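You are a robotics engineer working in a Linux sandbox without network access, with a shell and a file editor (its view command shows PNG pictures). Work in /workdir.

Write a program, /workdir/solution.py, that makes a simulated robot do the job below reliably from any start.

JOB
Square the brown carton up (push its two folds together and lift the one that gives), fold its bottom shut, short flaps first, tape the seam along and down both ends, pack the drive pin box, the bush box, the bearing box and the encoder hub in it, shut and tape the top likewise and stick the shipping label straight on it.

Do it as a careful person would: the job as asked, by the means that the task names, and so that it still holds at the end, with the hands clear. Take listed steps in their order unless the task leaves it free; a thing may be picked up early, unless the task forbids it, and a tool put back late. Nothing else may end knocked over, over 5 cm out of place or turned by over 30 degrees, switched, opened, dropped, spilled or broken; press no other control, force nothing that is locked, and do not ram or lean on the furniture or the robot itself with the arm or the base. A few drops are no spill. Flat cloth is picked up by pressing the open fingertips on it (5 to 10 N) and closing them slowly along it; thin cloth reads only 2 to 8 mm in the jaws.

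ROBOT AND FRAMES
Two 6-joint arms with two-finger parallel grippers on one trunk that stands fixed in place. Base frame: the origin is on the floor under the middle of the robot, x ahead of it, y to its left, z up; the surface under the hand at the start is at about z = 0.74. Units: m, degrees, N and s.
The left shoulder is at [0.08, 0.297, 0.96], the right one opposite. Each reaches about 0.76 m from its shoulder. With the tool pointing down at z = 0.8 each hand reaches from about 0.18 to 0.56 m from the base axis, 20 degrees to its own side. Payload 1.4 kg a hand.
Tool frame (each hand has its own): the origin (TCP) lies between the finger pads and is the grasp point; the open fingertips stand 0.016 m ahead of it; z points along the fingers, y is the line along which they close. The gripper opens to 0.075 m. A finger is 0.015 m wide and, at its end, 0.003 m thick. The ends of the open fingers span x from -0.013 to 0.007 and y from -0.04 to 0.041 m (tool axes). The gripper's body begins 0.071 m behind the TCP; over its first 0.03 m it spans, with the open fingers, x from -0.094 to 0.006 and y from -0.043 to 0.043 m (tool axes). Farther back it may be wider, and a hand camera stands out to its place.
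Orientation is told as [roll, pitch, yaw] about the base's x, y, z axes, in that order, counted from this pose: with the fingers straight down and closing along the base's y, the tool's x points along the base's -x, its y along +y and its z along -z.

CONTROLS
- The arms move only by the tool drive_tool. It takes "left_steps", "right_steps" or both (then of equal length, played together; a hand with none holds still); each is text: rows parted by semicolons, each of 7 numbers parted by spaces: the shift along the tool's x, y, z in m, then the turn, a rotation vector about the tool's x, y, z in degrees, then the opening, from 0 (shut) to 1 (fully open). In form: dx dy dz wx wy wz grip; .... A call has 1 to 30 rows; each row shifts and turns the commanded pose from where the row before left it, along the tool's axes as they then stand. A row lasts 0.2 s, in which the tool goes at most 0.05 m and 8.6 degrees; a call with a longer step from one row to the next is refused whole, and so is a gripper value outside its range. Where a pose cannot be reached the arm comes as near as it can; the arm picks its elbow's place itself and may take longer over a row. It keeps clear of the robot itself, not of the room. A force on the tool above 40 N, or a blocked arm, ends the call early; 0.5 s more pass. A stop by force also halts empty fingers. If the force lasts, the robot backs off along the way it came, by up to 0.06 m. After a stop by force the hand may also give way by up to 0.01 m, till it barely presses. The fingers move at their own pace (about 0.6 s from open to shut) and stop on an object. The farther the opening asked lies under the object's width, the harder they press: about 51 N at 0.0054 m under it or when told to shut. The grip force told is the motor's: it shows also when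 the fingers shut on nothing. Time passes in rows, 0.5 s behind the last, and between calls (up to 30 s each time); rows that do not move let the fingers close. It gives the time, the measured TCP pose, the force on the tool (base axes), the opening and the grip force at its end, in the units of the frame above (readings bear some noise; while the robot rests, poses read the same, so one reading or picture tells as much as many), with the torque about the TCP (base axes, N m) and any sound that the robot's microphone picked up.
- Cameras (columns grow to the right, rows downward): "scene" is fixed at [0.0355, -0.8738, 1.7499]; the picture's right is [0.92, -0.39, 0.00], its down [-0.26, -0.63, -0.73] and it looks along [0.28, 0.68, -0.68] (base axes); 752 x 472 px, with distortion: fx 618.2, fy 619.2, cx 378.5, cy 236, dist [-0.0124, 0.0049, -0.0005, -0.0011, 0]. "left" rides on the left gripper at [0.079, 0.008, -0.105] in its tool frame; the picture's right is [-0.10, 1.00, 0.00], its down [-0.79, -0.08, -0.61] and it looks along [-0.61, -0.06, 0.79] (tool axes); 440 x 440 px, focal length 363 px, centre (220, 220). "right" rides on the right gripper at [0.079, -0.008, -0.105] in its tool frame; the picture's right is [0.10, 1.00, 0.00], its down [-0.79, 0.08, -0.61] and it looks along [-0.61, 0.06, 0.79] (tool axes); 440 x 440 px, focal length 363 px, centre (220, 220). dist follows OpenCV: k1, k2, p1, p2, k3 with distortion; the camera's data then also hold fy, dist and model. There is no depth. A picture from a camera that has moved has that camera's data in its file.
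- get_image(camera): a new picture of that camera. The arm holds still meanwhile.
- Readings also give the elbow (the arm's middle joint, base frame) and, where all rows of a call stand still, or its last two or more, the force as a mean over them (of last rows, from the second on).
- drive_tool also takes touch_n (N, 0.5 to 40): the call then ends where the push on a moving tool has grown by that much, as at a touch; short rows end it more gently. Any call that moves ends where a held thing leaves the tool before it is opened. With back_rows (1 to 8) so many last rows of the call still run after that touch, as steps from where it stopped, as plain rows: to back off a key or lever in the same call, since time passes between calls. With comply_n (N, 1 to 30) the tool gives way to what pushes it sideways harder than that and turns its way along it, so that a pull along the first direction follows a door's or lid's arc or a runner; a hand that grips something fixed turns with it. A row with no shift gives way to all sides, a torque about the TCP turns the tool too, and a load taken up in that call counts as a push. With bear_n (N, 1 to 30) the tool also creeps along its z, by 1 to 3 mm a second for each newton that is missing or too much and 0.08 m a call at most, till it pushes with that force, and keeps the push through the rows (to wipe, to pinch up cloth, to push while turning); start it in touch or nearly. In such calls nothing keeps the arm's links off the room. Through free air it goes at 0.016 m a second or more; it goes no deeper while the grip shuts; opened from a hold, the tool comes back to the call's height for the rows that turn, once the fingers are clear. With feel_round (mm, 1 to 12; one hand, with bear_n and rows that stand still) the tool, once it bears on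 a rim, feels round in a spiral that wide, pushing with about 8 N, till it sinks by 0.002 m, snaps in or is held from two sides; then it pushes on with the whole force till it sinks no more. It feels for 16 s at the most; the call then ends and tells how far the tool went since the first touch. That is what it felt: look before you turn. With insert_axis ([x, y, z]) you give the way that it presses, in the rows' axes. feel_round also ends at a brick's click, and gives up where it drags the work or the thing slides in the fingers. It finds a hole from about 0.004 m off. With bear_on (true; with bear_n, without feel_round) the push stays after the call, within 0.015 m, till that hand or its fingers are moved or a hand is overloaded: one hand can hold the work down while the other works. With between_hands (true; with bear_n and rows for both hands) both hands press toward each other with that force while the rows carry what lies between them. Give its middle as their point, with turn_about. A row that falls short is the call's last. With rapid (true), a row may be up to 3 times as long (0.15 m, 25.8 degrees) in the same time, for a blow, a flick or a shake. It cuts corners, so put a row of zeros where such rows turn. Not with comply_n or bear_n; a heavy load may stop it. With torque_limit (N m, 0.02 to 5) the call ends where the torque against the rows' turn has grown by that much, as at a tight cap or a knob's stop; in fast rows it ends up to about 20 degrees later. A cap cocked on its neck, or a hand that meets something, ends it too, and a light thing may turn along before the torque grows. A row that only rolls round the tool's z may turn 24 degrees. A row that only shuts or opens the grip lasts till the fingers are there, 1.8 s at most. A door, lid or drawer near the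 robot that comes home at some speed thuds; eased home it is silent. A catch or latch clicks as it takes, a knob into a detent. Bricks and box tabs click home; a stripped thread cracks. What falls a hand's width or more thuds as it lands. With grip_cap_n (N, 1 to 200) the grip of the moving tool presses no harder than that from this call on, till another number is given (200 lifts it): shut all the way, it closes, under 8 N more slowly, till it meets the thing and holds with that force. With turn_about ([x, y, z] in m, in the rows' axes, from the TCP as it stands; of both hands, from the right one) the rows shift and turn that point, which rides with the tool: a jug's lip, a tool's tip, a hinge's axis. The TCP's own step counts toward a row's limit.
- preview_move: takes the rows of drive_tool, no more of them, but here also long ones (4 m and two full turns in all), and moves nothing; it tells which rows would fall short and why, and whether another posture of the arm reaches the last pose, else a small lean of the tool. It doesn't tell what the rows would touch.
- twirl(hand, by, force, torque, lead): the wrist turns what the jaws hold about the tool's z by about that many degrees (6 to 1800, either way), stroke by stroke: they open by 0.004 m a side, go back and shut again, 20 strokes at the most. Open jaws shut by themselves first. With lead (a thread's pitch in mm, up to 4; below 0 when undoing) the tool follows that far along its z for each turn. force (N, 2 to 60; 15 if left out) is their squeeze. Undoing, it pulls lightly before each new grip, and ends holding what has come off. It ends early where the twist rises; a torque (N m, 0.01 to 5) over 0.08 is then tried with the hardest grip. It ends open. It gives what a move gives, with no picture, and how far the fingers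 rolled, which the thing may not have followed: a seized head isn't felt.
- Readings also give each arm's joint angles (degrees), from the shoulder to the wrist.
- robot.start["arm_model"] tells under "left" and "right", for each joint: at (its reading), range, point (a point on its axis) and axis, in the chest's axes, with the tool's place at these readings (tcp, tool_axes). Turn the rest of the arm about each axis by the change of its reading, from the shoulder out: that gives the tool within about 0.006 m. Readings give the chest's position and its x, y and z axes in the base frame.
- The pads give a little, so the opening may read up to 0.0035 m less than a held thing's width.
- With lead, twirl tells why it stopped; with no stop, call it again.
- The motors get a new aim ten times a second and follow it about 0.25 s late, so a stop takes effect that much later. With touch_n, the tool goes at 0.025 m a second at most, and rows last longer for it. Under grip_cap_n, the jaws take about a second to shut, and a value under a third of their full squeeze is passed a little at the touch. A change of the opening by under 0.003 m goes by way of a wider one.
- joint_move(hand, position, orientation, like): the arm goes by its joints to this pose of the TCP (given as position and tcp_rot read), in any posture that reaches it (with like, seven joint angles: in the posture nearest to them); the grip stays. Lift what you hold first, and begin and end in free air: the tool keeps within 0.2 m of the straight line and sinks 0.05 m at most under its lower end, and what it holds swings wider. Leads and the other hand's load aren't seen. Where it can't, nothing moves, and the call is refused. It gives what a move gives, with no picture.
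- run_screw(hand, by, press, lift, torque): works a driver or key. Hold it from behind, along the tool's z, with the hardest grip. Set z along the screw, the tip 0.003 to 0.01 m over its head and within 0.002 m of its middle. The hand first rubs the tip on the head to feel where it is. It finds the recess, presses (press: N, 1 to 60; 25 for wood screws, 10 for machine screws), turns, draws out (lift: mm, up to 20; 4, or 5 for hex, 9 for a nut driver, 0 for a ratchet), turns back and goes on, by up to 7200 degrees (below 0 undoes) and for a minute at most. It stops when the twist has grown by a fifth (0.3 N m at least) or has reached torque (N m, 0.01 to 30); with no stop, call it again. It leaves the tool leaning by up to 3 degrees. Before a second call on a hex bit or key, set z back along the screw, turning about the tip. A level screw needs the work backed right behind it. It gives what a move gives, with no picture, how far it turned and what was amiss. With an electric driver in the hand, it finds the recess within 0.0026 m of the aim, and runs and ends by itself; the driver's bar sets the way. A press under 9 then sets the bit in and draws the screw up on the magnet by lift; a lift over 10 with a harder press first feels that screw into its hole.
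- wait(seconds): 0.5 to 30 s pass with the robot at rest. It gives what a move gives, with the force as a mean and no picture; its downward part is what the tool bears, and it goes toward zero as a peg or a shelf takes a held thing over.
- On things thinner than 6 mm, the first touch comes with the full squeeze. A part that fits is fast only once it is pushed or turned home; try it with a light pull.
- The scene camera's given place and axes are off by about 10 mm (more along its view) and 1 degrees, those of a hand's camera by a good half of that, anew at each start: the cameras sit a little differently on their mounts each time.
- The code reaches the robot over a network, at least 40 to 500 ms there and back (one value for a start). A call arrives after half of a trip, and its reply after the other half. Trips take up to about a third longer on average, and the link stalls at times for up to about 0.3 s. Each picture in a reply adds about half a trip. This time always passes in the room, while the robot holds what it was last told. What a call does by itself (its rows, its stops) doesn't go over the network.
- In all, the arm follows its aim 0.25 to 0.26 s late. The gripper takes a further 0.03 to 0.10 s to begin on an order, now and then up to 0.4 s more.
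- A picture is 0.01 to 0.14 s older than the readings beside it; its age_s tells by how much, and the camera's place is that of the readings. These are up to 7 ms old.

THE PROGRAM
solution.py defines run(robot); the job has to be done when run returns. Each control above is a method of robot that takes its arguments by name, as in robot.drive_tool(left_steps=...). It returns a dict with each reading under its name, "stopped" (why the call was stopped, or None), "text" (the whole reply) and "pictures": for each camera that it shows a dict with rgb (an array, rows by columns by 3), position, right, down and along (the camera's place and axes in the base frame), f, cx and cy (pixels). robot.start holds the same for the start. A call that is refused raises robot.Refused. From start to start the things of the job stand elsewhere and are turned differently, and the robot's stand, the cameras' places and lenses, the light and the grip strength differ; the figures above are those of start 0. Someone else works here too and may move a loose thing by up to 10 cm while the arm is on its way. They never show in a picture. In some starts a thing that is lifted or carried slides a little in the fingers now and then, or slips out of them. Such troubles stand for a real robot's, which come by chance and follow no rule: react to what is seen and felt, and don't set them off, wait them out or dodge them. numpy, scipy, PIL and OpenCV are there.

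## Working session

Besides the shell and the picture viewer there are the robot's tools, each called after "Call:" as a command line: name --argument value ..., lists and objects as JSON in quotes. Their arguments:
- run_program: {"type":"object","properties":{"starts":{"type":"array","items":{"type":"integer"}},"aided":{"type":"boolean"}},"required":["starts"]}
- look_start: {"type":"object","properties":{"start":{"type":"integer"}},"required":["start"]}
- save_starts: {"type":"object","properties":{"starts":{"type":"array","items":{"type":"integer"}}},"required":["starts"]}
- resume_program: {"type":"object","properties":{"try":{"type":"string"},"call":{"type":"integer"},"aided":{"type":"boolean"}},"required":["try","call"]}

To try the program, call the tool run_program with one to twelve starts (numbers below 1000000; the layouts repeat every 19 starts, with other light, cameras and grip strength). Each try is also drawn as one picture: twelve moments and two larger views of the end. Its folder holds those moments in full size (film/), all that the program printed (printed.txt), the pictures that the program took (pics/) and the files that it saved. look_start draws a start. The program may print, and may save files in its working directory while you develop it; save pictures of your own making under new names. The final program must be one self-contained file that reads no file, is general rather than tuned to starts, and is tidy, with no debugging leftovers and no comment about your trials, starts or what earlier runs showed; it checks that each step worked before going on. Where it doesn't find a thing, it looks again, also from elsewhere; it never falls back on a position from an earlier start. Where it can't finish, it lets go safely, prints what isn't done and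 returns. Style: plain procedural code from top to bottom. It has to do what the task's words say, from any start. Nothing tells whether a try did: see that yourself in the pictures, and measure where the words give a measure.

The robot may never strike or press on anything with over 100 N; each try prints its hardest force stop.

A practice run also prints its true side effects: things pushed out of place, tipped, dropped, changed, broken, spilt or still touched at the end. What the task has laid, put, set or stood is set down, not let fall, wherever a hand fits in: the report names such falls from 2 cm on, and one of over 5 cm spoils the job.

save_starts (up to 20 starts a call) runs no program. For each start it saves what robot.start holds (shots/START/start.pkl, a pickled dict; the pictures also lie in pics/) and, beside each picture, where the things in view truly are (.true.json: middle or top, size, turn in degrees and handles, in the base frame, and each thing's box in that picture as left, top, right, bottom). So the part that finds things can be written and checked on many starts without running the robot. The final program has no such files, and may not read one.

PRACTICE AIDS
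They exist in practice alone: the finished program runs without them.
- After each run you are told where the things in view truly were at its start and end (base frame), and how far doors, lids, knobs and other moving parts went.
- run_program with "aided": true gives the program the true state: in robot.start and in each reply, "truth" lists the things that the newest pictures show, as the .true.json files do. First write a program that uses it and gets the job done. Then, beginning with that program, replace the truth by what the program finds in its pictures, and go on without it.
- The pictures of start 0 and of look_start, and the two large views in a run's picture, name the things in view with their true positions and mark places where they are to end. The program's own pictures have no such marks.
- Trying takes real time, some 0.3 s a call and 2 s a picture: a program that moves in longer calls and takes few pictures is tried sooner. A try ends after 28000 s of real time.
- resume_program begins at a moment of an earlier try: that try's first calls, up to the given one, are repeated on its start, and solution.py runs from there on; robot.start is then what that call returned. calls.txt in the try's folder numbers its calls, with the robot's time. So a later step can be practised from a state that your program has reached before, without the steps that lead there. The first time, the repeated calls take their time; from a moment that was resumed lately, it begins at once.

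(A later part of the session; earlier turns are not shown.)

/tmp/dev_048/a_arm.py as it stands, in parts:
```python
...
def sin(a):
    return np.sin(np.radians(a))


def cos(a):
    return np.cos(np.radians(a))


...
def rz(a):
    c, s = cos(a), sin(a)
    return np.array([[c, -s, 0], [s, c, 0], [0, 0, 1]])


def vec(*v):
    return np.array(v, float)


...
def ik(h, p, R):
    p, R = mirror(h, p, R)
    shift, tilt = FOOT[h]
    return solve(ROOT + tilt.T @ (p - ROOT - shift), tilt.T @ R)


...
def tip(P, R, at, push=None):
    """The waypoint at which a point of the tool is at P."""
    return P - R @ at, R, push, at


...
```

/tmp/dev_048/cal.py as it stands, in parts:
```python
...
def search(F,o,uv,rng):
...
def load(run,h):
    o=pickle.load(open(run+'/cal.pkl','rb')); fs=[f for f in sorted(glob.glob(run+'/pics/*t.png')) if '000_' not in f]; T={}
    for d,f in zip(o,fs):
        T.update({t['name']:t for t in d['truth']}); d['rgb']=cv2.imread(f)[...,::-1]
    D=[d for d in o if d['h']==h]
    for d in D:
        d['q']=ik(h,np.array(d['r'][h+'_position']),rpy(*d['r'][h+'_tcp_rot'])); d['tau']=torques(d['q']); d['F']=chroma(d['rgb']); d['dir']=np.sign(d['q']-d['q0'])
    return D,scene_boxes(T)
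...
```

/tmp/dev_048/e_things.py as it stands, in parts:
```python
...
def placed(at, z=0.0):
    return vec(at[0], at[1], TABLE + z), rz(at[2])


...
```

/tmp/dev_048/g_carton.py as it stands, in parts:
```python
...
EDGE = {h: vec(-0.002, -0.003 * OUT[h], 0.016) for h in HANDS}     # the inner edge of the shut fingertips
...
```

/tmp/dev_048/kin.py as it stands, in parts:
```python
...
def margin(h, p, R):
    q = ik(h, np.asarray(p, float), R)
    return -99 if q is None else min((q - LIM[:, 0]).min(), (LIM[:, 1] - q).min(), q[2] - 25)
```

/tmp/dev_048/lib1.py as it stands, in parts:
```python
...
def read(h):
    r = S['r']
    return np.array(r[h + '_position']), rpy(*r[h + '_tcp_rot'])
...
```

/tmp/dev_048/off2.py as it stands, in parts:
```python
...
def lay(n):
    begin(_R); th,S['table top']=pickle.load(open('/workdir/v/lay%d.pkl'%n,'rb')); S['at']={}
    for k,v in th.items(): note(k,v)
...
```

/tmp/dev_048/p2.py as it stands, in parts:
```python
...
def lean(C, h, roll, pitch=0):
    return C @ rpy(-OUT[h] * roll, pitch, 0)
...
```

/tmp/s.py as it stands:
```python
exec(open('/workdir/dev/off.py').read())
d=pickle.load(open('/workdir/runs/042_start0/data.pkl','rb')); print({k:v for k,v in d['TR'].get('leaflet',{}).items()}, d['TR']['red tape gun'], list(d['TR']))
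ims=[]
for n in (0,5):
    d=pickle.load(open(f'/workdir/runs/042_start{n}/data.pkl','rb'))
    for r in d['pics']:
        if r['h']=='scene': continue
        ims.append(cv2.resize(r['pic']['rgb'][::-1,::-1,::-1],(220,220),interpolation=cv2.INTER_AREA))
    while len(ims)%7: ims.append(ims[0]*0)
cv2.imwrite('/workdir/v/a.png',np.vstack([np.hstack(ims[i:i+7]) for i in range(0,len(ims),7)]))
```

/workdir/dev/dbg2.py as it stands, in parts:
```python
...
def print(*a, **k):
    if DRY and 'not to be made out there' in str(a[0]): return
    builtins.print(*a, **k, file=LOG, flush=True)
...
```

```bash
cd /workdir; for n in 0 1 3 4 5 7 8 12 13 15 17 18; do echo "--- $n"; grep -v '^   \|^$' runs/049_start$n/log.txt | grep -v '^==' | cut -c1-150 | uniq -c | tail -7; grep '^==' runs/049_start$n/log.txt | tail -1; done
```

```text
--- 0
      1 PLAN 3s work [ 0.435 -0.175 30.   ] aside [ 0.38 -0.28 12.  ] spot [ 0.365 -0.105  5.   ] park [ 0.35 -0.62 35.  ] flat [ 0.341 -0.048 19.607] clear [
      1 square up: the carton does not stay square
      3 square up: the carton is not to be seen
      1 Not done: square the carton up; turn its bottom up; fold the short bottom flaps; shut and tape the bottom; lay the carton on its side; stand it uprigh
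      1 END t557 cpu52
== square_up t161 cpu23 call 79
--- 1
      1 MARGIN withdraw:1767 left [13.373 34.723 69.352 81.698 66.711 80.085]
      1 pack: the encoder hub is not to be made out from above
      1 MARGIN withdraw:1767 left [13.273 34.701 69.389 81.726 66.721 79.977]
      1 pack: the encoder hub is not to be made out from above
      1 Not done: pack the encoder hub; bring the carton back; fold the short top flaps; shut and tape the top; stick the label on; put the tape gun back
      1 MARGIN withdraw:1767 left [13.232 34.73  69.344 81.76  66.725 79.932]
      1 END t1380 cpu75
== pack encoder hub t971 cpu55 call 455
--- 3
      1 shut and tape: a move fell short
      1   >> call 633 withdraw:1767 right hand out of reach, approached as far as the arm can: row 1 (row 1: the arm would meet the robot's body; short by 0.0
      1 shut and tape: a move fell short
      1 Not done: shut and tape the top; stick the label on; put the tape gun back
      1   >> call 636 withdraw:1767 right hand out of reach, approached as far as the arm can: row 1 (row 1: the arm would meet the robot's body; short by 0.0
      1 The hands stay where they are: a move fell short
      1 END t1128 cpu69
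== shut_and_tape t1102 cpu68 call 616
--- 4
      1   >> call 639 fold_long:1547 right hand out of reach, approached as far as the arm can: row 6 (row 6: the arm would meet the robot's body; short by 0.
      1 it found no way there; nothing moved
      1 shut and tape: a move fell short
      1 Not done: shut and tape the top; stick the label on; put the tape gun back
      1   >> call 643 withdraw:1767 right hand out of reach, approached as far as the arm can: row 1 (row 1: the arm would meet the robot's body; short by 0.0
      1 The hands stay where they are: a move fell short
      1 END t1184 cpu75
== shut_and_tape t1103 cpu72 call 591
--- 5
      1   >> call 554 run_tape:1593 heard: rip, rip, rip, rip
      1   >> call 555 run_tape:1594 heard: rip
      1   >> call 559 run_tape:1602 heard: rip, rip, snap, rip
      1   >> call 561 run_tape:1604 heard: snap
      4 stick label: the label has stayed on the feeder
      1 Not done: stick the label on; put the tape gun back
      1 END t1312 cpu73
== stick_label t1145 cpu67 call 584
--- 7
      1 PLAN 26s work [ 0.407 -0.205 30.   ] aside [ 0.38 -0.28 12.  ] spot [ 0.335 -0.13   5.   ] park [ 0.35 -0.65 35.  ] flat [  0.335  -0.153 -11.387] cle
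      1 square up: the carton does not stay square
      3 square up: the carton is not to be seen
      1 Not done: square the carton up; turn its bottom up; fold the short bottom flaps; shut and tape the bottom; lay the carton on its side; stand it uprigh
      1 END t524 cpu73
== square_up t166 cpu45 call 79
--- 8
      1 MARGIN withdraw:1767 right [-82.471  36.631  67.268  86.962  58.908  64.531]
      1 square up: the carton is not to be seen
      1 MARGIN withdraw:1767 right [-82.471  36.631  67.268  86.962  58.908  64.531]
      1 square up: the carton is not to be seen
      1 Not done: square the carton up; turn its bottom up; fold the short bottom flaps; shut and tape the bottom; lay the carton on its side; stand it uprigh
      1 MARGIN withdraw:1767 right [-82.471  36.631  67.268  86.962  58.908  64.531]
      1 END t665 cpu56
== square_up t230 cpu28 call 111
--- 12
      1 PLAN 13s work [ 0.421 -0.175 30.   ] aside [ 0.38 -0.28 12.  ] spot [ 0.32  -0.155  5.   ] park [ 0.29 -0.65 35.  ] flat [ 0.284 -0.188  1.08 ] clear 
      1 square up: the carton does not stay square
      1 MARGIN withdraw:1767 right [ -23.416  -28.531  108.43    82.564   75.239 -110.212]
      3 square up: the carton is not to be seen
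      1 Not done: square the carton up; turn its bottom up; fold the short bottom flaps; shut and tape the bottom; lay the carton on its side; stand it uprigh
      1 END t538 cpu61
== square_up t161 cpu32 call 79
--- 13
      1 MARGIN withdraw:1767 left [16.191 18.762 64.753 86.821 43.114 28.182]
      1 MARGIN withdraw:1767 right [-28.065 -32.069 100.316  87.726  68.21  -96.422]
      1 SHOVE right tape gun [  0.643  -0.573 102.638]
      1 gun back: the right hand cannot get at the tape gun
      1 Not done: put the tape gun back
      1 MARGIN withdraw:1767 left [16.388 18.813 64.694 86.622 43.147 28.465]
      1 END t1404 cpu85
== gun_back t1338 cpu82 call 684
--- 15
      1 move carton: a move fell short
      1   >> call 197 carry_carton:1460 left hand out of reach, approached as far as the arm can: row 22 (row 22: the arm would meet the other arm; short by 0
      1 move carton: a move fell short
      1   >> call 210 carry_carton:1460 left hand out of reach, approached as far as the arm can: row 22 (row 22: the arm would meet the other arm; short by 0
      1 move carton: a move fell short
      1 Not done: turn its bottom up; fold the short bottom flaps; shut and tape the bottom; lay the carton on its side; stand it upright; pack the drive pin 
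      1 END t413 cpu51
== move_carton work 180 t255 cpu32 call 151
--- 17
      1   >> call 202 run_tape:1593 heard: rip, rip, rip, rip
      1   >> call 203 run_tape:1594 heard: rip
      1   >> call 207 run_tape:1602 heard: rip, rip
      1   >> call 209 run_tape:1604 heard: snap
      4 pack: the drive pin box is not to be made out from above
      1 Not done: pack the drive pin box; pack the bush box; pack the bearing box; pack the encoder hub; bring the carton back; fold the short top flaps; shut
      1 END t860 cpu55
== pack drive pin box t577 cpu40 call 270
--- 18
      1 PLAN 11s work [ 0.421 -0.175 30.   ] aside [ 0.38 -0.28 12.  ] spot [ 0.335 -0.205 -5.   ] park [ 0.41 -0.68 25.  ] flat [  0.435  -0.199 -22.7  ] cle
      1 square up: the carton does not stay square
      3 square up: the carton is not to be seen
      1 Not done: square the carton up; turn its bottom up; fold the short bottom flaps; shut and tape the bottom; lay the carton on its side; stand it uprigh
      1 END t579 cpu60
== square_up t188 cpu30 call 97
```

```bash
cd /workdir; cat G; for n in 0 1 3 4 5 7 8 12 13 15 17 18; do echo -n "$n: "; grep -m1 'see carton' runs/049_start$n/log.txt | cut -c1-170; done; ./G 49 0 square_up 24 170
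```

```text
#!/bin/bash
# G run start from-pattern nlines : condensed log
sed -n "/$3/,\$p" /workdir/runs/0$1_start$2/log.txt | sed 's/ top [-0-9,]* F/ F/; s/ (the readings are.*//; s/; the commanded.*//; s/, approached as far as the arm can//; s/^  */ /' | grep -v '^ ck\|^ scene\|^Not done' | cut -c1-${5:-150} | head -${4:-40}
0:    see carton [25, 26] ok [ 0.386 -0.201  5.179] moved (14,-9,0) err (-3,-1,-14) 230/71 0.017 [58, -1, 0, -3, -2, 6, -5, -6, 1] wall 58 bot 0,0,1,0 top 0,0,0,0
1:    see carton [37, 38] ok [ 0.349 -0.229  5.129] moved (6,-12,0) err (-1,-1,0) 332/6 0.019 [75, 1, 0, -1, -3, 0, -1, 0, 1] wall 76 bot 0,0,0,0 top 0,0,0,0
3:    see carton [59, 60] ok [ 0.392 -0.225  5.204] moved (4,-9,0) err (-1,2,0) 240/47 0.012 [74, -2, -1, -1, -1, 1, 0, 0, 1] wall 75 bot 0,0,0,0 top 0,0,0,0
4:    see carton [29, 30] ok [ 0.366 -0.206  5.067] moved (9,-14,0) err (6,1,0) 269/17 0.020 [75, -1, -1, -2, -1, -2, 1, 0, 0] wall 75 bot 0,-0,0,0 top 0,0,0,0
5:    see carton [27, 28] ok [ 0.332 -0.251 -4.251] moved (5,-10,1) err (-4,-2,-0) 270/20 0.007 [75, -3, 0, 0, -1, -2, 0, 0, 0] wall 75 bot 0,0,0,0 top 0,0,0,0
7:    see carton [25, 26] ok [ 0.346 -0.217  6.026] moved (4,0,1) err (-0,-1,17) 302/54 0.014 [62, 1, -2, 1, 0, 6, -2, -5, 0] wall 61 bot 0,0,1,0 top 0,0,0,0
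8:    see carton [29, 30] ok [ 0.383 -0.224  4.202] moved (11,-7,-1) err (-3,-1,2) 299/80 0.006 [59, 1, -1, -1, -2, 5, -2, -4, 0] wall 59 bot 0,0,1,0 top 0,0,0,0
12:    see carton [25, 26] ok [ 0.333 -0.251  3.395] moved (6,-10,-2) err (0,-2,2) 269/57 0.017 [59, -2, 0, 0, 0, 5, 0, 0, 0] wall 58 bot 0,0,1,0 top 0,0,0,0
13:    see carton [29, 30] ok [ 0.395 -0.227  6.525] moved (7,-11,2) err (-4,-0,1) 348/21 0.004 [75, -1, -1, -2, 0, -1, 0, 0, -1] wall 75 bot 0,-0,0,0 top 0,0,0,0
15:    see carton [29, 30] ok [ 0.336 -0.225  7.211] moved (9,-8,2) err (-3,0,0) 305/28 0.008 [75, 0, -2, 0, 1, -1, 0, 0, 0] wall 76 bot 0,0,0,0 top 0,0,0,0
17:    see carton [25, 26] ok [ 0.379 -0.201  5.517] moved (7,-9,1) err (-1,-2,-0) 329/22 0.009 [75, -1, -1, -4, 1, -1, 0, 0, 1] wall 75 bot 0,0,0,0 top 0,0,0,0
18:    see carton [27, 28] ok [ 0.334 -0.3   -4.329] moved (7,-9,1) err (0,-3,-0) 275/21 0.010 [60, 0, 0, 0, 0, 7, 0, 0, 1] wall 59 bot 0,0,0,0 top 0,0,0,0
== square_up t161 cpu23 call 79
 see flat carton [21, 22] ok [ 0.341 -0.046 19.615] moved (0,1,0) err (-4,2,1) 264/7 0.002
 still [23, 24] 0.010 err (-4,2,1)
 square:1416 c92 F [0, 0, 1] [-1, 0, 1]
 square:1417 c93 F [-2, 5, 14] [-2, 0, 2]
 square:1420 c94 F [-2, 4, 14] [4, -4, -1]
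 span 0.407
 square:1422 c95 F [-3, 9, 0] [-2, -7, 0]
 span 0.405
 square:1431 c102 F [-6, 24, 3] [1, -20, 0]
 square:1432 c103 F [-6, 23, 4] [2, -22, 3]
 square:1433 c104 F [-1, 9, 3] [3, -7, 2]
 span 0.382
 span 0.382
 square:1439 c105 F [-2, 15, 4] [2, -8, 6]
 square:1439 c106 F [-2, 3, 2] [2, -1, 2]
 square:1440 c107 F [2, -1, -2] [3, -3, 2]
 square:1441 c108 F [2, -1, -2] [-2, 0, 2]
 see carton [25, 26] ok [ 0.386 -0.201  5.179] moved (14,-9,0) err (-3,-1,-14) 230/71 0.017 [58, -1, 0, -3, -2, 6, -5, -6, 1] wall 58 bot 0,0,1,0 top 0,0,0,0
square up: the carton does not stay square
 see flat carton [27, 28] NO [ 0.365 -0.105  5.   ] moved (0,0,0) err (-20,50,0) 0/428 0.241
 see flat carton [27, 28, 29] NO [ 0.365 -0.105  5.   ] moved (0,0,0) err (-20,50,0) 0/635 0.247
 see flat carton [27, 28, 29, 30] NO [ 0.365 -0.105  5.   ] moved (0,0,0) err (-20,50,0) 0/799 0.228
 see flat carton [27, 28, 29, 30, 31] NO [ 0.365 -0.105  5.   ] moved (0,0,0) err (-20,50,0) 0/1022 0.233
```

```bash
cd /workdir; for d in runs/047_start* runs/049_start*; do echo -n "$d "; grep -m1 'see carton' $d/log.txt | sed 's/.*wall \([0-9]*\).*/\1/' | tr '\n' ' '; grep -A5 'span' $d/log.txt | grep 'square:' | tail -5 | sed 's/.* F //' | tr '\n' '|'; echo; done; grep -n "square\|135" runs/049_start0/calls.txt | head -3; sed -n '104,109p' runs/049_start0/calls.txt | cut -c1-100;  sed -n '108,113p' runs/049_start4/calls.txt | cut -c1-100; diff /tmp/dev_047/g_carton.py dev/g_carton.py | head -60
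```

```text
runs/047_start1 [-4, 23, 26] [-1, -7, -2]|  >> call 141 square:1337 stopped in row 3 (left hand): the force on the tool passed its limit at 42 N (the readings are from after the stop); the commanded pose is now the measured one|[1, 0, 1] [-1, 0, 1]|  >> call 164 square:1337 stopped in row 3 (left hand): the force on the tool passed its limit at 44 N (the readings are from after the stop); the commanded pose is now the measured one|[0, -1, 1] [1, 1, 1]|
runs/047_start10 73 [0, 10, 4] [3, -11, 6]|[-2, 15, 2] [4, -10, 9]|[-2, 3, 2] [1, 0, 2]|[1, -1, -2] [-1, 1, 0]|[1, -2, -2] [1, 0, 1]|
runs/047_start16 76 [5, 12, 11] [-2, -4, 1]|[-3, 18, 6] [2, -9, 6]|[0, 2, 0] [-2, 1, 2]|[2, -2, -2] [-2, 2, 0]|[2, -1, -2] [1, 1, 1]|
runs/047_start17 77 [6, 11, 10] [0, -4, 1]|[0, 15, 4] [1, -9, 7]|[-1, 2, 1] [0, 0, 2]|[2, 0, -1] [2, -1, 1]|[3, -2, -2] [1, -2, 0]|
runs/047_start6 77 [5, 4, 2] [-1, -8, 1]|[0, 16, 1] [-1, -10, 6]|[-2, 3, 0] [-1, 2, 1]|[0, 0, -2] [-1, 2, -1]|[2, -1, -1] [0, 1, 0]|
runs/047_start9 70 [1, 6, 2] [-2, -6, 1]|[-1, 14, 2] [1, -9, 5]|[-3, 4, 2] [0, 0, 2]|[1, -1, -2] [0, 0, 1]|[2, -1, -1] [1, -2, -1]|
runs/049_start0 58 [-1, 9, 3] [3, -7, 2]|[-2, 15, 4] [2, -8, 6]|[-2, 3, 2] [2, -1, 2]|[2, -1, -2] [3, -3, 2]|[2, -1, -2] [-2, 0, 2]|
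runs/049_start1 76 [1, 8, 3] [2, -9, 2]|[-2, 16, 4] [4, -10, 6]|[-2, 2, 1] [1, -1, 2]|[2, -2, -1] [-2, 3, 0]|[2, -2, -2] [0, 0, 1]|
runs/049_start12 58 [-1, 9, 3] [3, -8, 2]|[-2, 18, 6] [3, -9, 6]|[-2, 4, 3] [0, 0, 2]|[1, -1, -2] [-1, 1, 2]|[2, -2, -2] [0, 0, 0]|
runs/049_start13 75 [4, 7, 6] [1, -9, 2]|[-2, 17, 6] [3, -10, 8]|[-4, 4, 2] [1, -1, 2]|[2, -2, -2] [0, 0, 0]|[2, -1, -2] [1, -2, -1]|
runs/049_start15 76 [2, 10, 3] [3, -8, 3]|[-2, 18, 4] [3, -11, 5]|[-3, 5, 4] [0, 0, 1]|[1, -2, -1] [-2, 2, 0]|[2, -2, -1] [-1, 1, 2]|
runs/049_start17 75 [2, 6, 2] [2, -9, 3]|[-4, 18, 6] [2, -9, 6]|[-3, 4, 3] [0, 0, 3]|[2, -2, -2] [1, 0, 0]|[3, -1, -2] [0, 0, 0]|
runs/049_start18 59 [5, 6, 3] [2, -8, 2]|[-1, 18, 4] [0, -10, 9]|[0, 2, 0] [-2, 1, 1]|[2, -1, -2] [-1, 0, 4]|[3, -2, -1] [-3, -8, 17]|
runs/049_start3 75 [0, 8, 1] [4, -7, 2]|[-4, 16, 5] [3, -10, 6]|[-2, 2, 0] [-2, 1, 0]|[2, -1, -2] [-2, 3, 1]|[2, -2, -2] [2, -1, 1]|
runs/049_start4 75 [2, 6, 0] [3, -8, 2]|[-2, 18, 4] [2, -10, 6]|[-2, 1, 1] [2, -1, 2]|[1, 0, -2] [0, 0, 1]|[1, 0, -2] [0, 0, 1]|
runs/049_start5 75 [-1, 10, 2] [1, -8, 2]|[0, 15, 3] [2, -9, 7]|[-3, 4, 4] [2, -1, 2]|[2, -2, -1] [-2, 2, 0]|[3, -3, -2] [1, 0, 1]|
runs/049_start7 61 [3, 9, 3] [3, -7, 2]|[-3, 16, 4] [4, -10, 8]|[-2, 2, 1] [1, 0, 2]|[-1, 0, -2] [0, -1, 4]|[2, -2, -1] [-2, -8, 21]|
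runs/049_start8 59 [3, 8, 6] [2, -7, 0]|[-3, 16, 3] [3, -9, 4]|[-2, 3, 2] [0, 0, 0]|[2, -1, -2] [0, -1, 3]|[1, -2, -1] [-1, 0, 1]|
62:62 135.4 s drive_tool
135:135 266.6 s wait
104 205.6 s drive_tool
105 210.0 s drive_tool
106 213.1 s drive_tool
107 215.1 s drive_tool
108 216.5 s drive_tool
109 219.7 s drive_tool
108 192.3 s drive_tool
109 193.5 s drive_tool
110 194.4 s drive_tool
111 195.4 s drive_tool
112 196.6 s drive_tool
113 197.8 s drive_tool
9,18c9,10
< PACKING = {'drive pin box': (0.036, 0, 16), 'bush box': (-0.027, 0, 0),     # across the carton, height, roll of the hand
<            'bearing box': (-0.027, 0.03, 0), 'encoder hub': (0.036, 0.03, 5)}
< 
< 
< def sin(a):
<     return np.sin(np.radians(a))
< 
< 
< def cos(a):
<     return np.cos(np.radians(a))
---
> PACKING = {'drive pin box': (0.036, None, 16), 'bush box': (-0.027, None, 0),     # across the carton, on what, roll of the hand
>            'bearing box': (-0.027, 'bush box', 0), 'encoder hub': (0.036, 'drive pin box', 5)}
78,79c70,71
<     def beside(h, at, out, posture, push=0):
<         return fold(h, at, out, 0.001 if h == 'left' else 0.006, *posture, push, 3 * (h == 'left'))
---
>     def beside(h, at, posture):
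>         return fold(h, at, 0, 0.005 if h == 'left' else 0.006, *posture, 8)
83,84c75,79
<     both(lambda h: [fold(h, at, 0.014, 0.014, *postures[h])], step=0.02)
<     both(lambda h: [beside(h, at, 0.014, postures[h]), beside(h, at, 0, postures[h], 8)], step=0.008)
---
>     both(lambda h: [fold(h, at, 0.012, 0.014, *postures[h])], step=0.02)
>     go(fold('left', at, 0.011, 0.006 * sin(postures['left'][0]) - 0.001, *postures['left'], 0, 2),
>        fold('right', at, 0.012, 0.006, *postures['right']), step=0.006)
>     at = at + 0.011 * rz(at[2])[:, 1]
>     go(right=fold('right', at, 0, 0.006, *postures['right'], 5), step=0.007)
86,87c81,82
<     both(lambda h: [beside(h, at + t * (spot - at), 0, postures[h] + t ** 3 * ((ROLL[h], 0) - postures[h]), 8)
<                     for t in np.linspace(0.2, 1, 5)], step=0.01, swing=2.5)
---
>     both(lambda h: [beside(h, at + t * (spot - at), postures[h] + t ** 3 * ((ROLL[h], 0) - postures[h]))
>                     for t in np.linspace(0, 1, 6)], step=0.01, swing=2.5)
91c86
<     spot = spot + sum(lag(h, beside(h, spot, 0, (ROLL[h], 0))) for h in HANDS) @ e / 2 * e
---
>     spot = spot + sum(lag(h, beside(h, spot, (ROLL[h], 0))) for h in HANDS) @ e / 2 * e
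143,144c138,139
<     def flap(h, a, r=0.062, off=0.0, force=0, wide=0.075, brace=0):
<         out = OUT[h] * C[:, 1]
---
>     def flap(h, a, r=None, off=0.0, force=0, wide=0.075, brace=0):
>         out, r = OUT[h] * C[:, 1], r or np.interp(a, (10, 30, 60, 80), (0.062, 0.068, 0.068, 0.062))
154c149
<         return min(6, a / 4)
---
>         return np.interp(a, (0, 25, 55, 80), (0, 8, 8, 6))
174a170,180
> def straddle(at, rim, u, z, force=0):
>     """The left fingertips on the long flaps, one to each side of the seam if u is 0."""
>     o, C = placed(at, rim - TABLE)
>     return tip(o + C @ vec(u, 0.055, z), across(C, 0, 45), vec(0.004, 0, 0.016), -force * Z)
> 
> 
> def hold_shut(at, rim):
>     travel(left=straddle(at, rim, 0, 0.045), opening=0.6)
>     drive({'left': [straddle(at, rim, 0, 0.008), straddle(at, rim, 0, 0.002, 16)]}, step=0.008)
> 
```

```bash
cd /workdir; cat > /tmp/q.py <<'EOF'
import pickle,re,numpy as np
for n in (0,7,8,12,18,1,3,4,5,13,15,17):
    L=open('runs/049_start%d/log.txt'%n).read()
    a,b=map(int,re.search(r'see carton \[(\d+), (\d+)',L).groups()); out=[]
    for k in (a,b):
        v,st=pickle.load(open('runs/049_start%d/views/%03d.pkl'%(n,k),'rb'))
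        t=v['truth']; out.append([round(t[w]['now']) for w in ('left wall','right wall','back wall') if w in t][:1])
    print(n,out,st['S']['spot'],a)
EOF
OMP_NUM_THREADS=1 python3 /tmp/q.py; cat V; ./V 49 0 - 2 1 0 25 26 >/dev/null; cp v/a.png v/b.png;  ./V 49 7 - 2 1 0 25 26 >/dev/null; python3 -c "
import cv2,numpy as np
cv2.imwrite('v/a.png',np.hstack([cv2.imread('v/b.png'),cv2.imread('v/a.png')]))"
```

```text
0 [[50], [58]] [ 0.365 -0.105  5.   ] 25
7 [[51], [61]] [ 0.335 -0.13   5.   ] 25
8 [[52], [59]] [ 0.365 -0.13   5.   ] 29
12 [[51], [58]] [ 0.32  -0.155  5.   ] 25
18 [[52], [59]] [ 0.335 -0.205 -5.   ] 27
1 [[76], [76]] [ 0.335 -0.13   5.   ] 37
3 [[75], [75]] [ 0.38 -0.13  5.  ] 59
4 [[75], [75]] [ 0.35  -0.105  5.   ] 29
5 [[75], [75]] [ 0.335 -0.155 -5.   ] 27
13 [[75], [75]] [ 0.38 -0.13  5.  ] 29
15 [[76], [76]] [ 0.32 -0.13  5.  ] 29
17 [[75], [75]] [ 0.365 -0.105  5.   ] 25
#!/bin/bash
# V run start name|- cols scale pal(0/1/2) k... : views with the noted shape
cd /workdir; OMP_NUM_THREADS=1 timeout 200 python3 - "$@" <<'Q'
exec(open('/workdir/dev/off2.py').read())
run,n,name,cols,sc,pal=sys.argv[1:7]; ims=[]
for k in sys.argv[7:]:
    v=view(int(run),int(n),int(k)); sh=[shape_of(name,S['at'][name])] if name!='-' else []
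    if pal!='1': ims.append(draw(v,sh))
    if pal!='0': ims.append(draw(v,[],list(sh[0]) if sh else [],pal=True))
mont(ims,int(cols),float(sc))
Q
```

View /workdir/v/a.png

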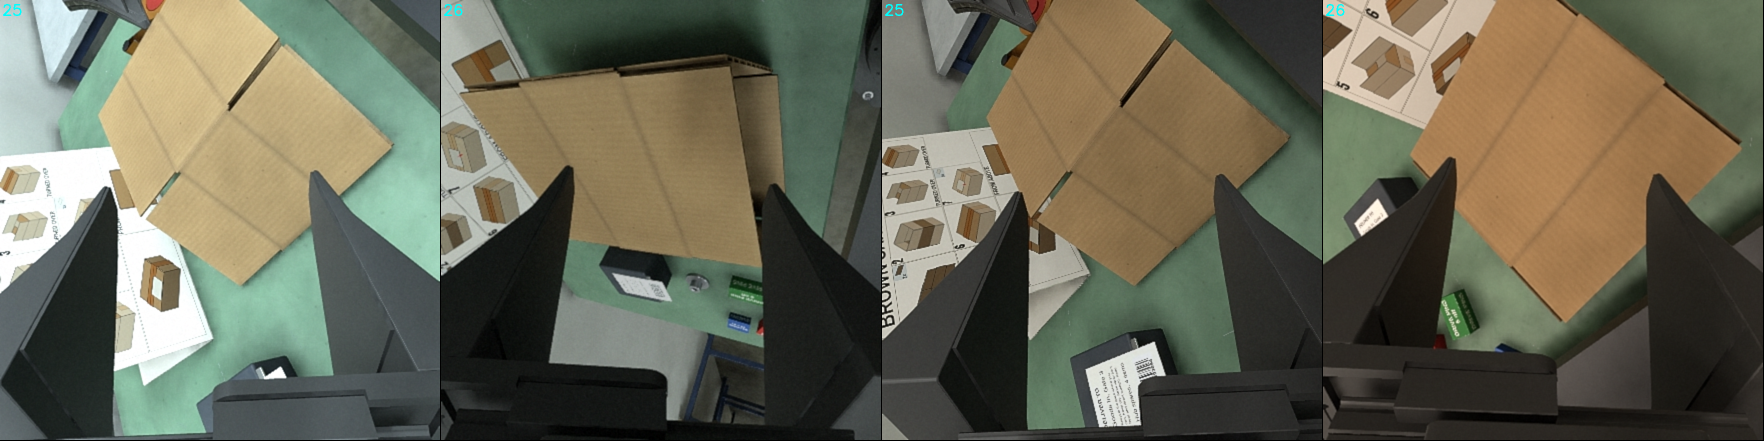

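```bash
cd /workdir; cat > /tmp/q.py <<'EOF'
exec(open('/workdir/dev/off2.py').read())
lay(0)
def corner(spot,h, wall, tilt, push, roll, middle=None, out=0 * Z, pitch=0):
    C=rz(spot[2]); e=-C[:,1]; o=placed(spot)[0]-0.01*C[:,0]
    a, b = 0.242 * (sin(tilt) * Z - cos(tilt) * e), 0.172 * (sin(wall - tilt) * Z + cos(wall - tilt) * e)
    heel = o + (middle - (a + b) @ e / 2) * e
    return tip(heel + out[0]*e+out[1]*Z + b, lean(C, h, roll, pitch), EDGE[h])
spots=[vec(0.365,-0.105,5),vec(0.32,-0.155,5),vec(0.335,-0.205,-5),vec(0.38,-0.13,5),vec(0.335,-0.13,5)]
print('at',[round(margin('right',*corner(s,'right',92,0,0,35,0.07,(0,0))[:2])) for s in spots], ik('right',*corner(spots[2],'right',92,0,0,35,0.07,(0,0))[:2]))
for out in ((0.03,0.015),(0.06,0.015),(0.09,0.015),(0.12,0.015)):
  r=[]
  for roll in (20,28,35,42,50,58):
    for p in (15,0,-15,-30,-45):
        m=[round(margin('right',*corner(s,'right',92,0,0,roll,0.07,out,p)[:2])) for s in spots]; r.append((min(m),roll,p))
  print(out,sorted(r,reverse=True)[:9])
EOF
OMP_NUM_THREADS=1 timeout 100 python3 /tmp/q.py; ./G 49 15 "move_carton" 6 260;  ./G 49 3 "shut_and_tape t1102" 9 260; ./G 49 4 "shut_and_tape t1103" 9 260; grep PLAN runs/049_start{3,4,5,13,15,1,17}/log.txt | cut -c1-150
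```

```text
at [12, 9, 9, 7, 11] [-35.653  24.372  95.803  79.471  60.434 -35.885]
(0.03, 0.015) [(41, 20, -45), (37, 28, -45), (35, 20, -30), (28, 28, -30), (27, 35, -45), (23, 20, -15), (20, 35, -30), (17, 28, -15), (16, 42, -45)]
(0.06, 0.015) [(41, 20, -45), (32, 28, -45), (32, 20, -30), (24, 28, -30), (21, 35, -45), (20, 20, -15), (15, 35, -30), (14, 28, -15), (10, 42, -45)]
(0.09, 0.015) [(39, 20, -45), (29, 20, -30), (27, 28, -45), (19, 28, -30), (17, 20, -15), (16, 35, -45), (10, 35, -30), (10, 28, -15), (4, 42, -45)]
(0.12, 0.015) [(35, 20, -45), (25, 20, -30), (22, 28, -45), (15, 28, -30), (14, 20, -15), (10, 35, -45), (6, 28, -15), (5, 35, -30), (-2, 42, -45)]
== move_carton work 180 t255 cpu32 call 151
 still [31, 32] 0.014 err (-3,0,0)
 see carton [33, 34] NO [ 0.421 -0.19  30.   ] moved (0,0,0) err (61,50,-29) 2/257 0.445 [75, 0, -2, 0, 1, -1, 0, 0, 0] wall 73 bot 0,1,1,-0 top 0,0,1,-1
 see carton [33, 34] ok [ 0.356 -0.241 59.023] moved (-65,-51,29) err (-4,-1,0) 208/30 0.024 [74, -7, -2, 4, -6, -2, -5, -4, -1] wall 73 bot 0,1,1,-0 top 0,0,1,-1
 >> call 170 carry_carton:1460 left hand out of reach: row 29 (row 29: the arm would meet the other arm; short by 0.017 m and 6.0 degrees)
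move carton: a move fell short
== shut_and_tape t1102 cpu68 call 616
 still [115, 116] 0.013 err (-3,2,-1)
 >> call 623 fold_long:1547 right hand out of reach: row 5 (row 5: the arm would meet the robot's body; short by 0.008 m and 0.0 degrees)
shut and tape: a move fell short
 >> call 627 withdraw:1767 right hand out of reach: row 1 (row 1: the arm would meet the robot's body; short by 0.007 m and 0.0 degrees)
shut and tape: a move fell short
 >> call 630 withdraw:1767 right hand out of reach: row 1 (row 1: the arm would meet the robot's body; short by 0.007 m and 0.0 degrees)
shut and tape: a move fell short
 >> call 633 withdraw:1767 right hand out of reach: row 1 (row 1: the arm would meet the robot's body; short by 0.006 m and 0.0 degrees)
== shut_and_tape t1103 cpu72 call 591
 still [95, 96] 0.025 err (6,2,-0)
 >> call 598 fold_long:1547 right hand out of reach: row 6 (row 6: the arm would meet the robot's body; short by 0.033 m and 0.0 degrees)
it found no way there; nothing moved
shut and tape: a move fell short
 >> call 602 withdraw:1767 right hand out of reach: row 2 (row 2: the arm would meet the robot's body; short by 0.005 m and 0.0 degrees)
shut and tape: a move fell short
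 see carton [97, 98] ok [ 0.422 -0.177 27.733] moved (0,1,0) err (6,3,-0) 245/4 0.028 [89, 100, 100, 90, 90, 100, 100, 0, -2] wall 89 bot 90,90,90,90 top 96,91,-0,-1
 still [99, 100] 0.021 err (6,3,-0)
runs/049_start3/log.txt:PLAN 3s work [ 0.421 -0.175 30.   ] aside [ 0.38 -0.28 12.  ] spot [ 0.38 -0.13  5.  ] park [ 0.38 -0.65 35.  ] flat [ 0.474 -
runs/049_start4/log.txt:PLAN 5s work [ 0.421 -0.175 30.   ] aside [ 0.38 -0.28 12.  ] spot [ 0.35  -0.105  5.   ] park [ 0.35 -0.62 35.  ] flat [ 0.35
runs/049_start5/log.txt:PLAN 3s work [ 0.428 -0.175 30.   ] aside [ 0.38 -0.28 12.  ] spot [ 0.335 -0.155 -5.   ] park [ 0.38 -0.65 25.  ] flat [  0.3
runs/049_start13/log.txt:PLAN 3s work [ 0.428 -0.175 30.   ] aside [ 0.38 -0.28 12.  ] spot [ 0.38 -0.13  5.  ] park [ 0.41 -0.65 35.  ] flat [ 0.42  
runs/049_start15/log.txt:PLAN 9s work [ 0.421 -0.19  30.   ] aside [ 0.38 -0.28 12.  ] spot [ 0.32 -0.13  5.  ] park [ 0.35 -0.65 35.  ] flat [ 0.343 
runs/049_start1/log.txt:PLAN 4s work [ 0.421 -0.175 30.   ] aside [ 0.38 -0.28 12.  ] spot [ 0.335 -0.13   5.   ] park [ 0.35 -0.65 35.  ] flat [ 0.34
runs/049_start17/log.txt:PLAN 5s work [ 0.421 -0.175 30.   ] aside [ 0.38 -0.28 12.  ] spot [ 0.365 -0.105  5.   ] park [ 0.35 -0.62 35.  ] flat [ 0.4
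```

```bash
cd /workdir; ./G 49 17 "pack drive" 12 140; ./G 49 1 "pack encoder" 9 140; ./G 49 5 "stick_label" 9 140; ./G 49 13 "stick_label" 32 170
```

```text
== pack drive pin box t577 cpu40 call 270
 see drive pin box [52] NO [ 0.413  0.304 84.858] moved (0,0,0) err (2,-1,-0) 10/24 
 see drive pin box [53] ok [ 0.412  0.304 85.045] moved (-1,0,0) err (1,-1,0) 53/1 
 see drive pin box [54] NO [ 0.412  0.304 85.045] moved (0,0,0) err (1,-1,0) 13/15 
 see drive pin box [55] ok [ 0.412  0.305 85.117] moved (0,0,0) err (1,-0,0) 53/0 
 see drive pin box [56] NO [ 0.412  0.305 85.117] moved (0,0,0) err (1,-0,0) 13/17 
 see drive pin box [57] ok [ 0.411  0.305 85.095] moved (-0,0,-0) err (0,-0,0) 53/1 
 see drive pin box [58] NO [ 0.411  0.305 85.095] moved (0,0,0) err (0,-0,0) 11/17 
 see drive pin box [59] ok [ 0.412  0.304 85.114] moved (0,-1,0) err (1,-1,0) 53/1 
 see drive pin box [60] NO [ 0.412  0.304 85.114] moved (0,0,0) err (1,-1,0) 13/16 
 see drive pin box [61] ok [ 0.412  0.304 85.137] moved (0,0,0) err (1,-1,0) 53/1 
 see drive pin box [62] NO [ 0.412  0.304 85.137] moved (0,0,0) err (1,-1,0) 10/17 
== pack encoder hub t971 cpu55 call 455
 see encoder hub [79] NO [ 0.394  0.086 -1.341] moved (0,0,0) err (2,-0,0) 0/0 
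 see encoder hub [80] ok [ 0.396  0.085 -5.256] moved (2,-1,-4) err (4,-1,0) 47/0 
 see encoder hub [81] NO [ 0.396  0.085 -5.256] moved (0,0,0) err (4,-1,0) 1/0 
 see encoder hub [82] ok [ 0.397  0.085 -6.186] moved (1,0,-1) err (5,-1,0) 47/0 
 see encoder hub [83] NO [ 0.397  0.085 -6.186] moved (0,0,0) err (5,-1,0) 0/4 
 see encoder hub [84] ok [ 0.396  0.084 -6.989] moved (-1,-1,-1) err (4,-2,0) 47/0 
 see encoder hub [85] NO [ 0.396  0.084 -6.989] moved (0,0,0) err (4,-2,0) 1/0 
 see encoder hub [86] ok [ 0.396  0.085 -6.776] moved (-0,0,0) err (4,-1,0) 47/0 
== stick_label t1145 cpu67 call 584
 see label [92] ok [ 0.519  0.031 29.395] moved (-1,-1,-0) err (-3,-2,-1) 113/6 
stick label: the label has stayed on the feeder
 see carton [94, 95] ok [ 0.455 -0.172 21.006] moved (22,13,-7) err (-4,-1,0) 199/25 0.060 [87, 100, 100, 90, 90, 100, 100, 90, 90] wall 88 
 see label [96] ok [ 0.521  0.034 29.173] moved (2,3,-0) err (-2,-0,-1) 103/6 
stick label: the label has stayed on the feeder
 see carton [98, 99] ok [ 0.467 -0.169 17.716] moved (12,3,-3) err (-4,-1,-0) 187/25 0.043 [87, 100, 100, 90, 90, 100, 100, 90, 90] wall 88 
 see label [100] ok [ 0.519  0.031 29.394] moved (-1,-3,0) err (-3,-2,-1) 115/6 
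stick label: the label has stayed on the feeder
== stick_label t1245 cpu80 call 643
 see label [102] ok [ 0.624  0.094 -0.794] moved (6,-1,-0) err (1,1,0) 117/3 
 see carton [104, 105] ok [ 0.428 -0.18  29.369] moved (-1,2,1) err (-5,-1,-1) 280/18 0.043 [87, 100, 100, 90, 90, 100, 100, 90, 90] wall 88 bot 90,90,90,90 top 97,95,90,
 see carton [106, 107] ok [ 0.43  -0.182 28.639] moved (2,-2,-1) err (-3,-3,-1) 229/7 0.028 [88, 100, 100, 90, 90, 100, 100, 90, 90] wall 88 bot 90,90,90,90 top 97,95,90,
== gun_back t1338 cpu82 call 684
SHOVE right tape gun [  0.643  -0.573 102.638]
gun back: the right hand cannot get at the tape gun
 see carton [108, 109] ok [ 0.431 -0.182 29.126] moved (1,1,0) err (-2,-3,-1) 210/0 0.001 [89, 100, 100, 90, 90, 100, 100, 90, 90] wall 88 bot 90,90,90,90 top 97,95,90,90
SHOVE right tape gun [  0.643  -0.573 102.638]
gun back: the right hand cannot get at the tape gun
MARGIN withdraw:1767 left [16.326 18.499 65.113 86.582 43.137 28.377]
 see carton [110, 111] ok [ 0.431 -0.183 28.725] moved (0,-1,-0) err (-2,-4,-1) 202/0 0.001 [89, 100, 100, 90, 90, 100, 100, 90, 90] wall 88 bot 90,90,90,90 top 97,95,90,
SHOVE right tape gun [  0.643  -0.573 102.638]
gun back: the right hand cannot get at the tape gun
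MARGIN withdraw:1767 left [16.191 18.762 64.753 86.821 43.114 28.182]
MARGIN withdraw:1767 right [-28.065 -32.069 100.316  87.726  68.21  -96.422]
 see carton [112, 113] ok [ 0.431 -0.182 29.07 ] moved (0,1,0) err (-2,-3,-1) 202/1 0.001 [89, 100, 100, 90, 90, 100, 100, 90, 90] wall 88 bot 90,90,90,90 top 97,95,90,90
SHOVE right tape gun [  0.643  -0.573 102.638]
gun back: the right hand cannot get at the tape gun
MARGIN withdraw:1767 left [16.388 18.813 64.694 86.622 43.147 28.465]
END t1404 cpu85
```

```bash
cd /workdir; ./G 49 13 "ck 14" 60 150 | grep -v "run_tape:[0-9]* c\|rip" | head -16; ./V 49 17 "drive pin box" 2 1 2 52 >/dev/null; cp v/a.png v/b.png;  ./V 49 1 "encoder hub" 2 1 2 79 >/dev/null; cp v/a.png v/c.png; ./V 49 5 "label" 4 1 0 92 93 96 97 >/dev/null; python3 -c "
import cv2,numpy as np
cv2.imwrite('v/a.png',np.vstack([np.hstack([cv2.imread('v/b.png'),cv2.imread('v/c.png')]),cv2.imread('v/a.png')]))"; for n in 1 3 4 5 13 17; do echo "--- $n"; grep 'taped\|inside\| NO \|^[a-z ]*: \|BUG' runs/049_start$n/log.txt | grep -v "see drive pin\|see encoder" | cut -c1-90 | head -12 | tr -s ' ' | tr '\n' '|'; echo; done
```

```text
== shut_and_tape t1074 cpu71 call 562
 still [90, 91] 0.025 err (-5,-1,-0)
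 see carton [92, 93] ok [ 0.427 -0.179 28.648] moved (0,-1,-0) err (-4,-3,-0) 180/27 0.047 [88, 100, 100, 90, 90, 100, 100, 90, 90] wall 88 bot 90,90,
== fetch_gun t1117 cpu72 call 584
 see tape gun [94] ok [ 0.491 -0.591 34.967] moved (0,1,0) err (-1,-2,-0) 76/4 
 >> call 611 run_tape:1604 heard: snap
 >> call 615 put_down:1304 stopped in row 3 (right hand): the held thing left the tool
shut and tape: stopped in row 3 (right hand): the held thing left the tool
 see carton [95, 96] ok [ 0.431 -0.18  28.742] moved (3,-0,0) err (-2,-1,-1) 209/0 0.006 [89, 100, 100, 90, 90, 100, 100, 90, 90] wall 88 bot 90,90,90
 see tape gun [97] NO [ 0.476 -0.537 34.967] moved (0,0,0) err (-169,33,24) 0/177 
 see tape gun [97, 98] ok [  0.643  -0.573 102.638] moved (168,-36,68) err (-2,-3,2) 87/7 
 see carton [99, 100] ok [ 0.429 -0.181 28.247] moved (-2,-2,-0) err (-4,-2,-2) 236/8 0.031 [89, 100, 100, 90, 90, 100, 100, 90, 90] wall 88 bot 90,90
 taped True view 101
== stick_label t1245 cpu80 call 643
 see label [102] ok [ 0.624  0.094 -0.794] moved (6,-1,-0) err (1,1,0) 117/3 
 see carton [104, 105] ok [ 0.428 -0.18  29.369] moved (-1,2,1) err (-5,-1,-1) 280/18 0.043 [87, 100, 100, 90, 90, 100, 100, 90, 90] wall 88 bot 90,90
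--- 1
clear away: the fingers missed the encoder hub|clear away: the encoder hub is not to be made out from above| taped True view 55| inside drive pin box True view 68| inside bush box True view 73| inside bearing box True view 78|pack: the encoder hub is not to be made out from above|pack: the encoder hub is not to be made out from above|pack: the encoder hub is not to be made out from above|pack: the encoder hub is not to be made out from above|
--- 3
clear away: the encoder hub is not to be made out from above|clear away: the encoder hub is not to be made out from above| taped True view 77| inside drive pin box True view 91| inside bush box True view 96| inside bearing box True view 101| inside encoder hub True view 106|shut and tape: a move fell short|shut and tape: a move fell short|shut and tape: a move fell short|shut and tape: a move fell short|
--- 4
 taped True view 47| inside drive pin box True view 60| inside bush box True view 65|pack: stopped in row 12 (left hand): the held thing left the tool; the commanded pose is n| inside bearing box False view 69|pack: stopped in row 3 (left hand): the held thing left the tool; the commanded pose is no| inside bearing box False view 75| inside bearing box True view 81| inside encoder hub True view 86|shut and tape: a move fell short|shut and tape: a move fell short|shut and tape: a move fell short|
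--- 5
 taped True view 45| inside drive pin box True view 58| inside bush box True view 63|pack: a move fell short| inside bearing box True view 69| inside encoder hub True view 74| taped True view 91|stick label: the label has stayed on the feeder|stick label: the label has stayed on the feeder|stick label: the label has stayed on the feeder|stick label: the label has stayed on the feeder|
--- 13
 see tape gun [44] NO [ 0.41 -0.65 35. ] moved (0,0,0) err (-82,-61,0) 0/160 | see tape gun [45] NO [ 0.41 -0.65 35. ] moved (0,0,0) err (-82,-61,0) 1/141 | taped True view 49| inside drive pin box True view 62|pack: the fingers missed the bush box| inside bush box True view 71| inside bearing box True view 76| inside encoder hub True view 81|shut and tape: stopped in row 3 (right hand): the held thing left the tool; the commanded | see tape gun [97] NO [ 0.476 -0.537 34.967] moved (0,0,0) err (-169,33,24) 0/177 | taped True view 101|gun back: the right hand cannot get at the tape gun|
--- 17
 taped True view 43|pack: the drive pin box is not to be made out from above|pack: the drive pin box is not to be made out from above|pack: the drive pin box is not to be made out from above|pack: the drive pin box is not to be made out from above|
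```

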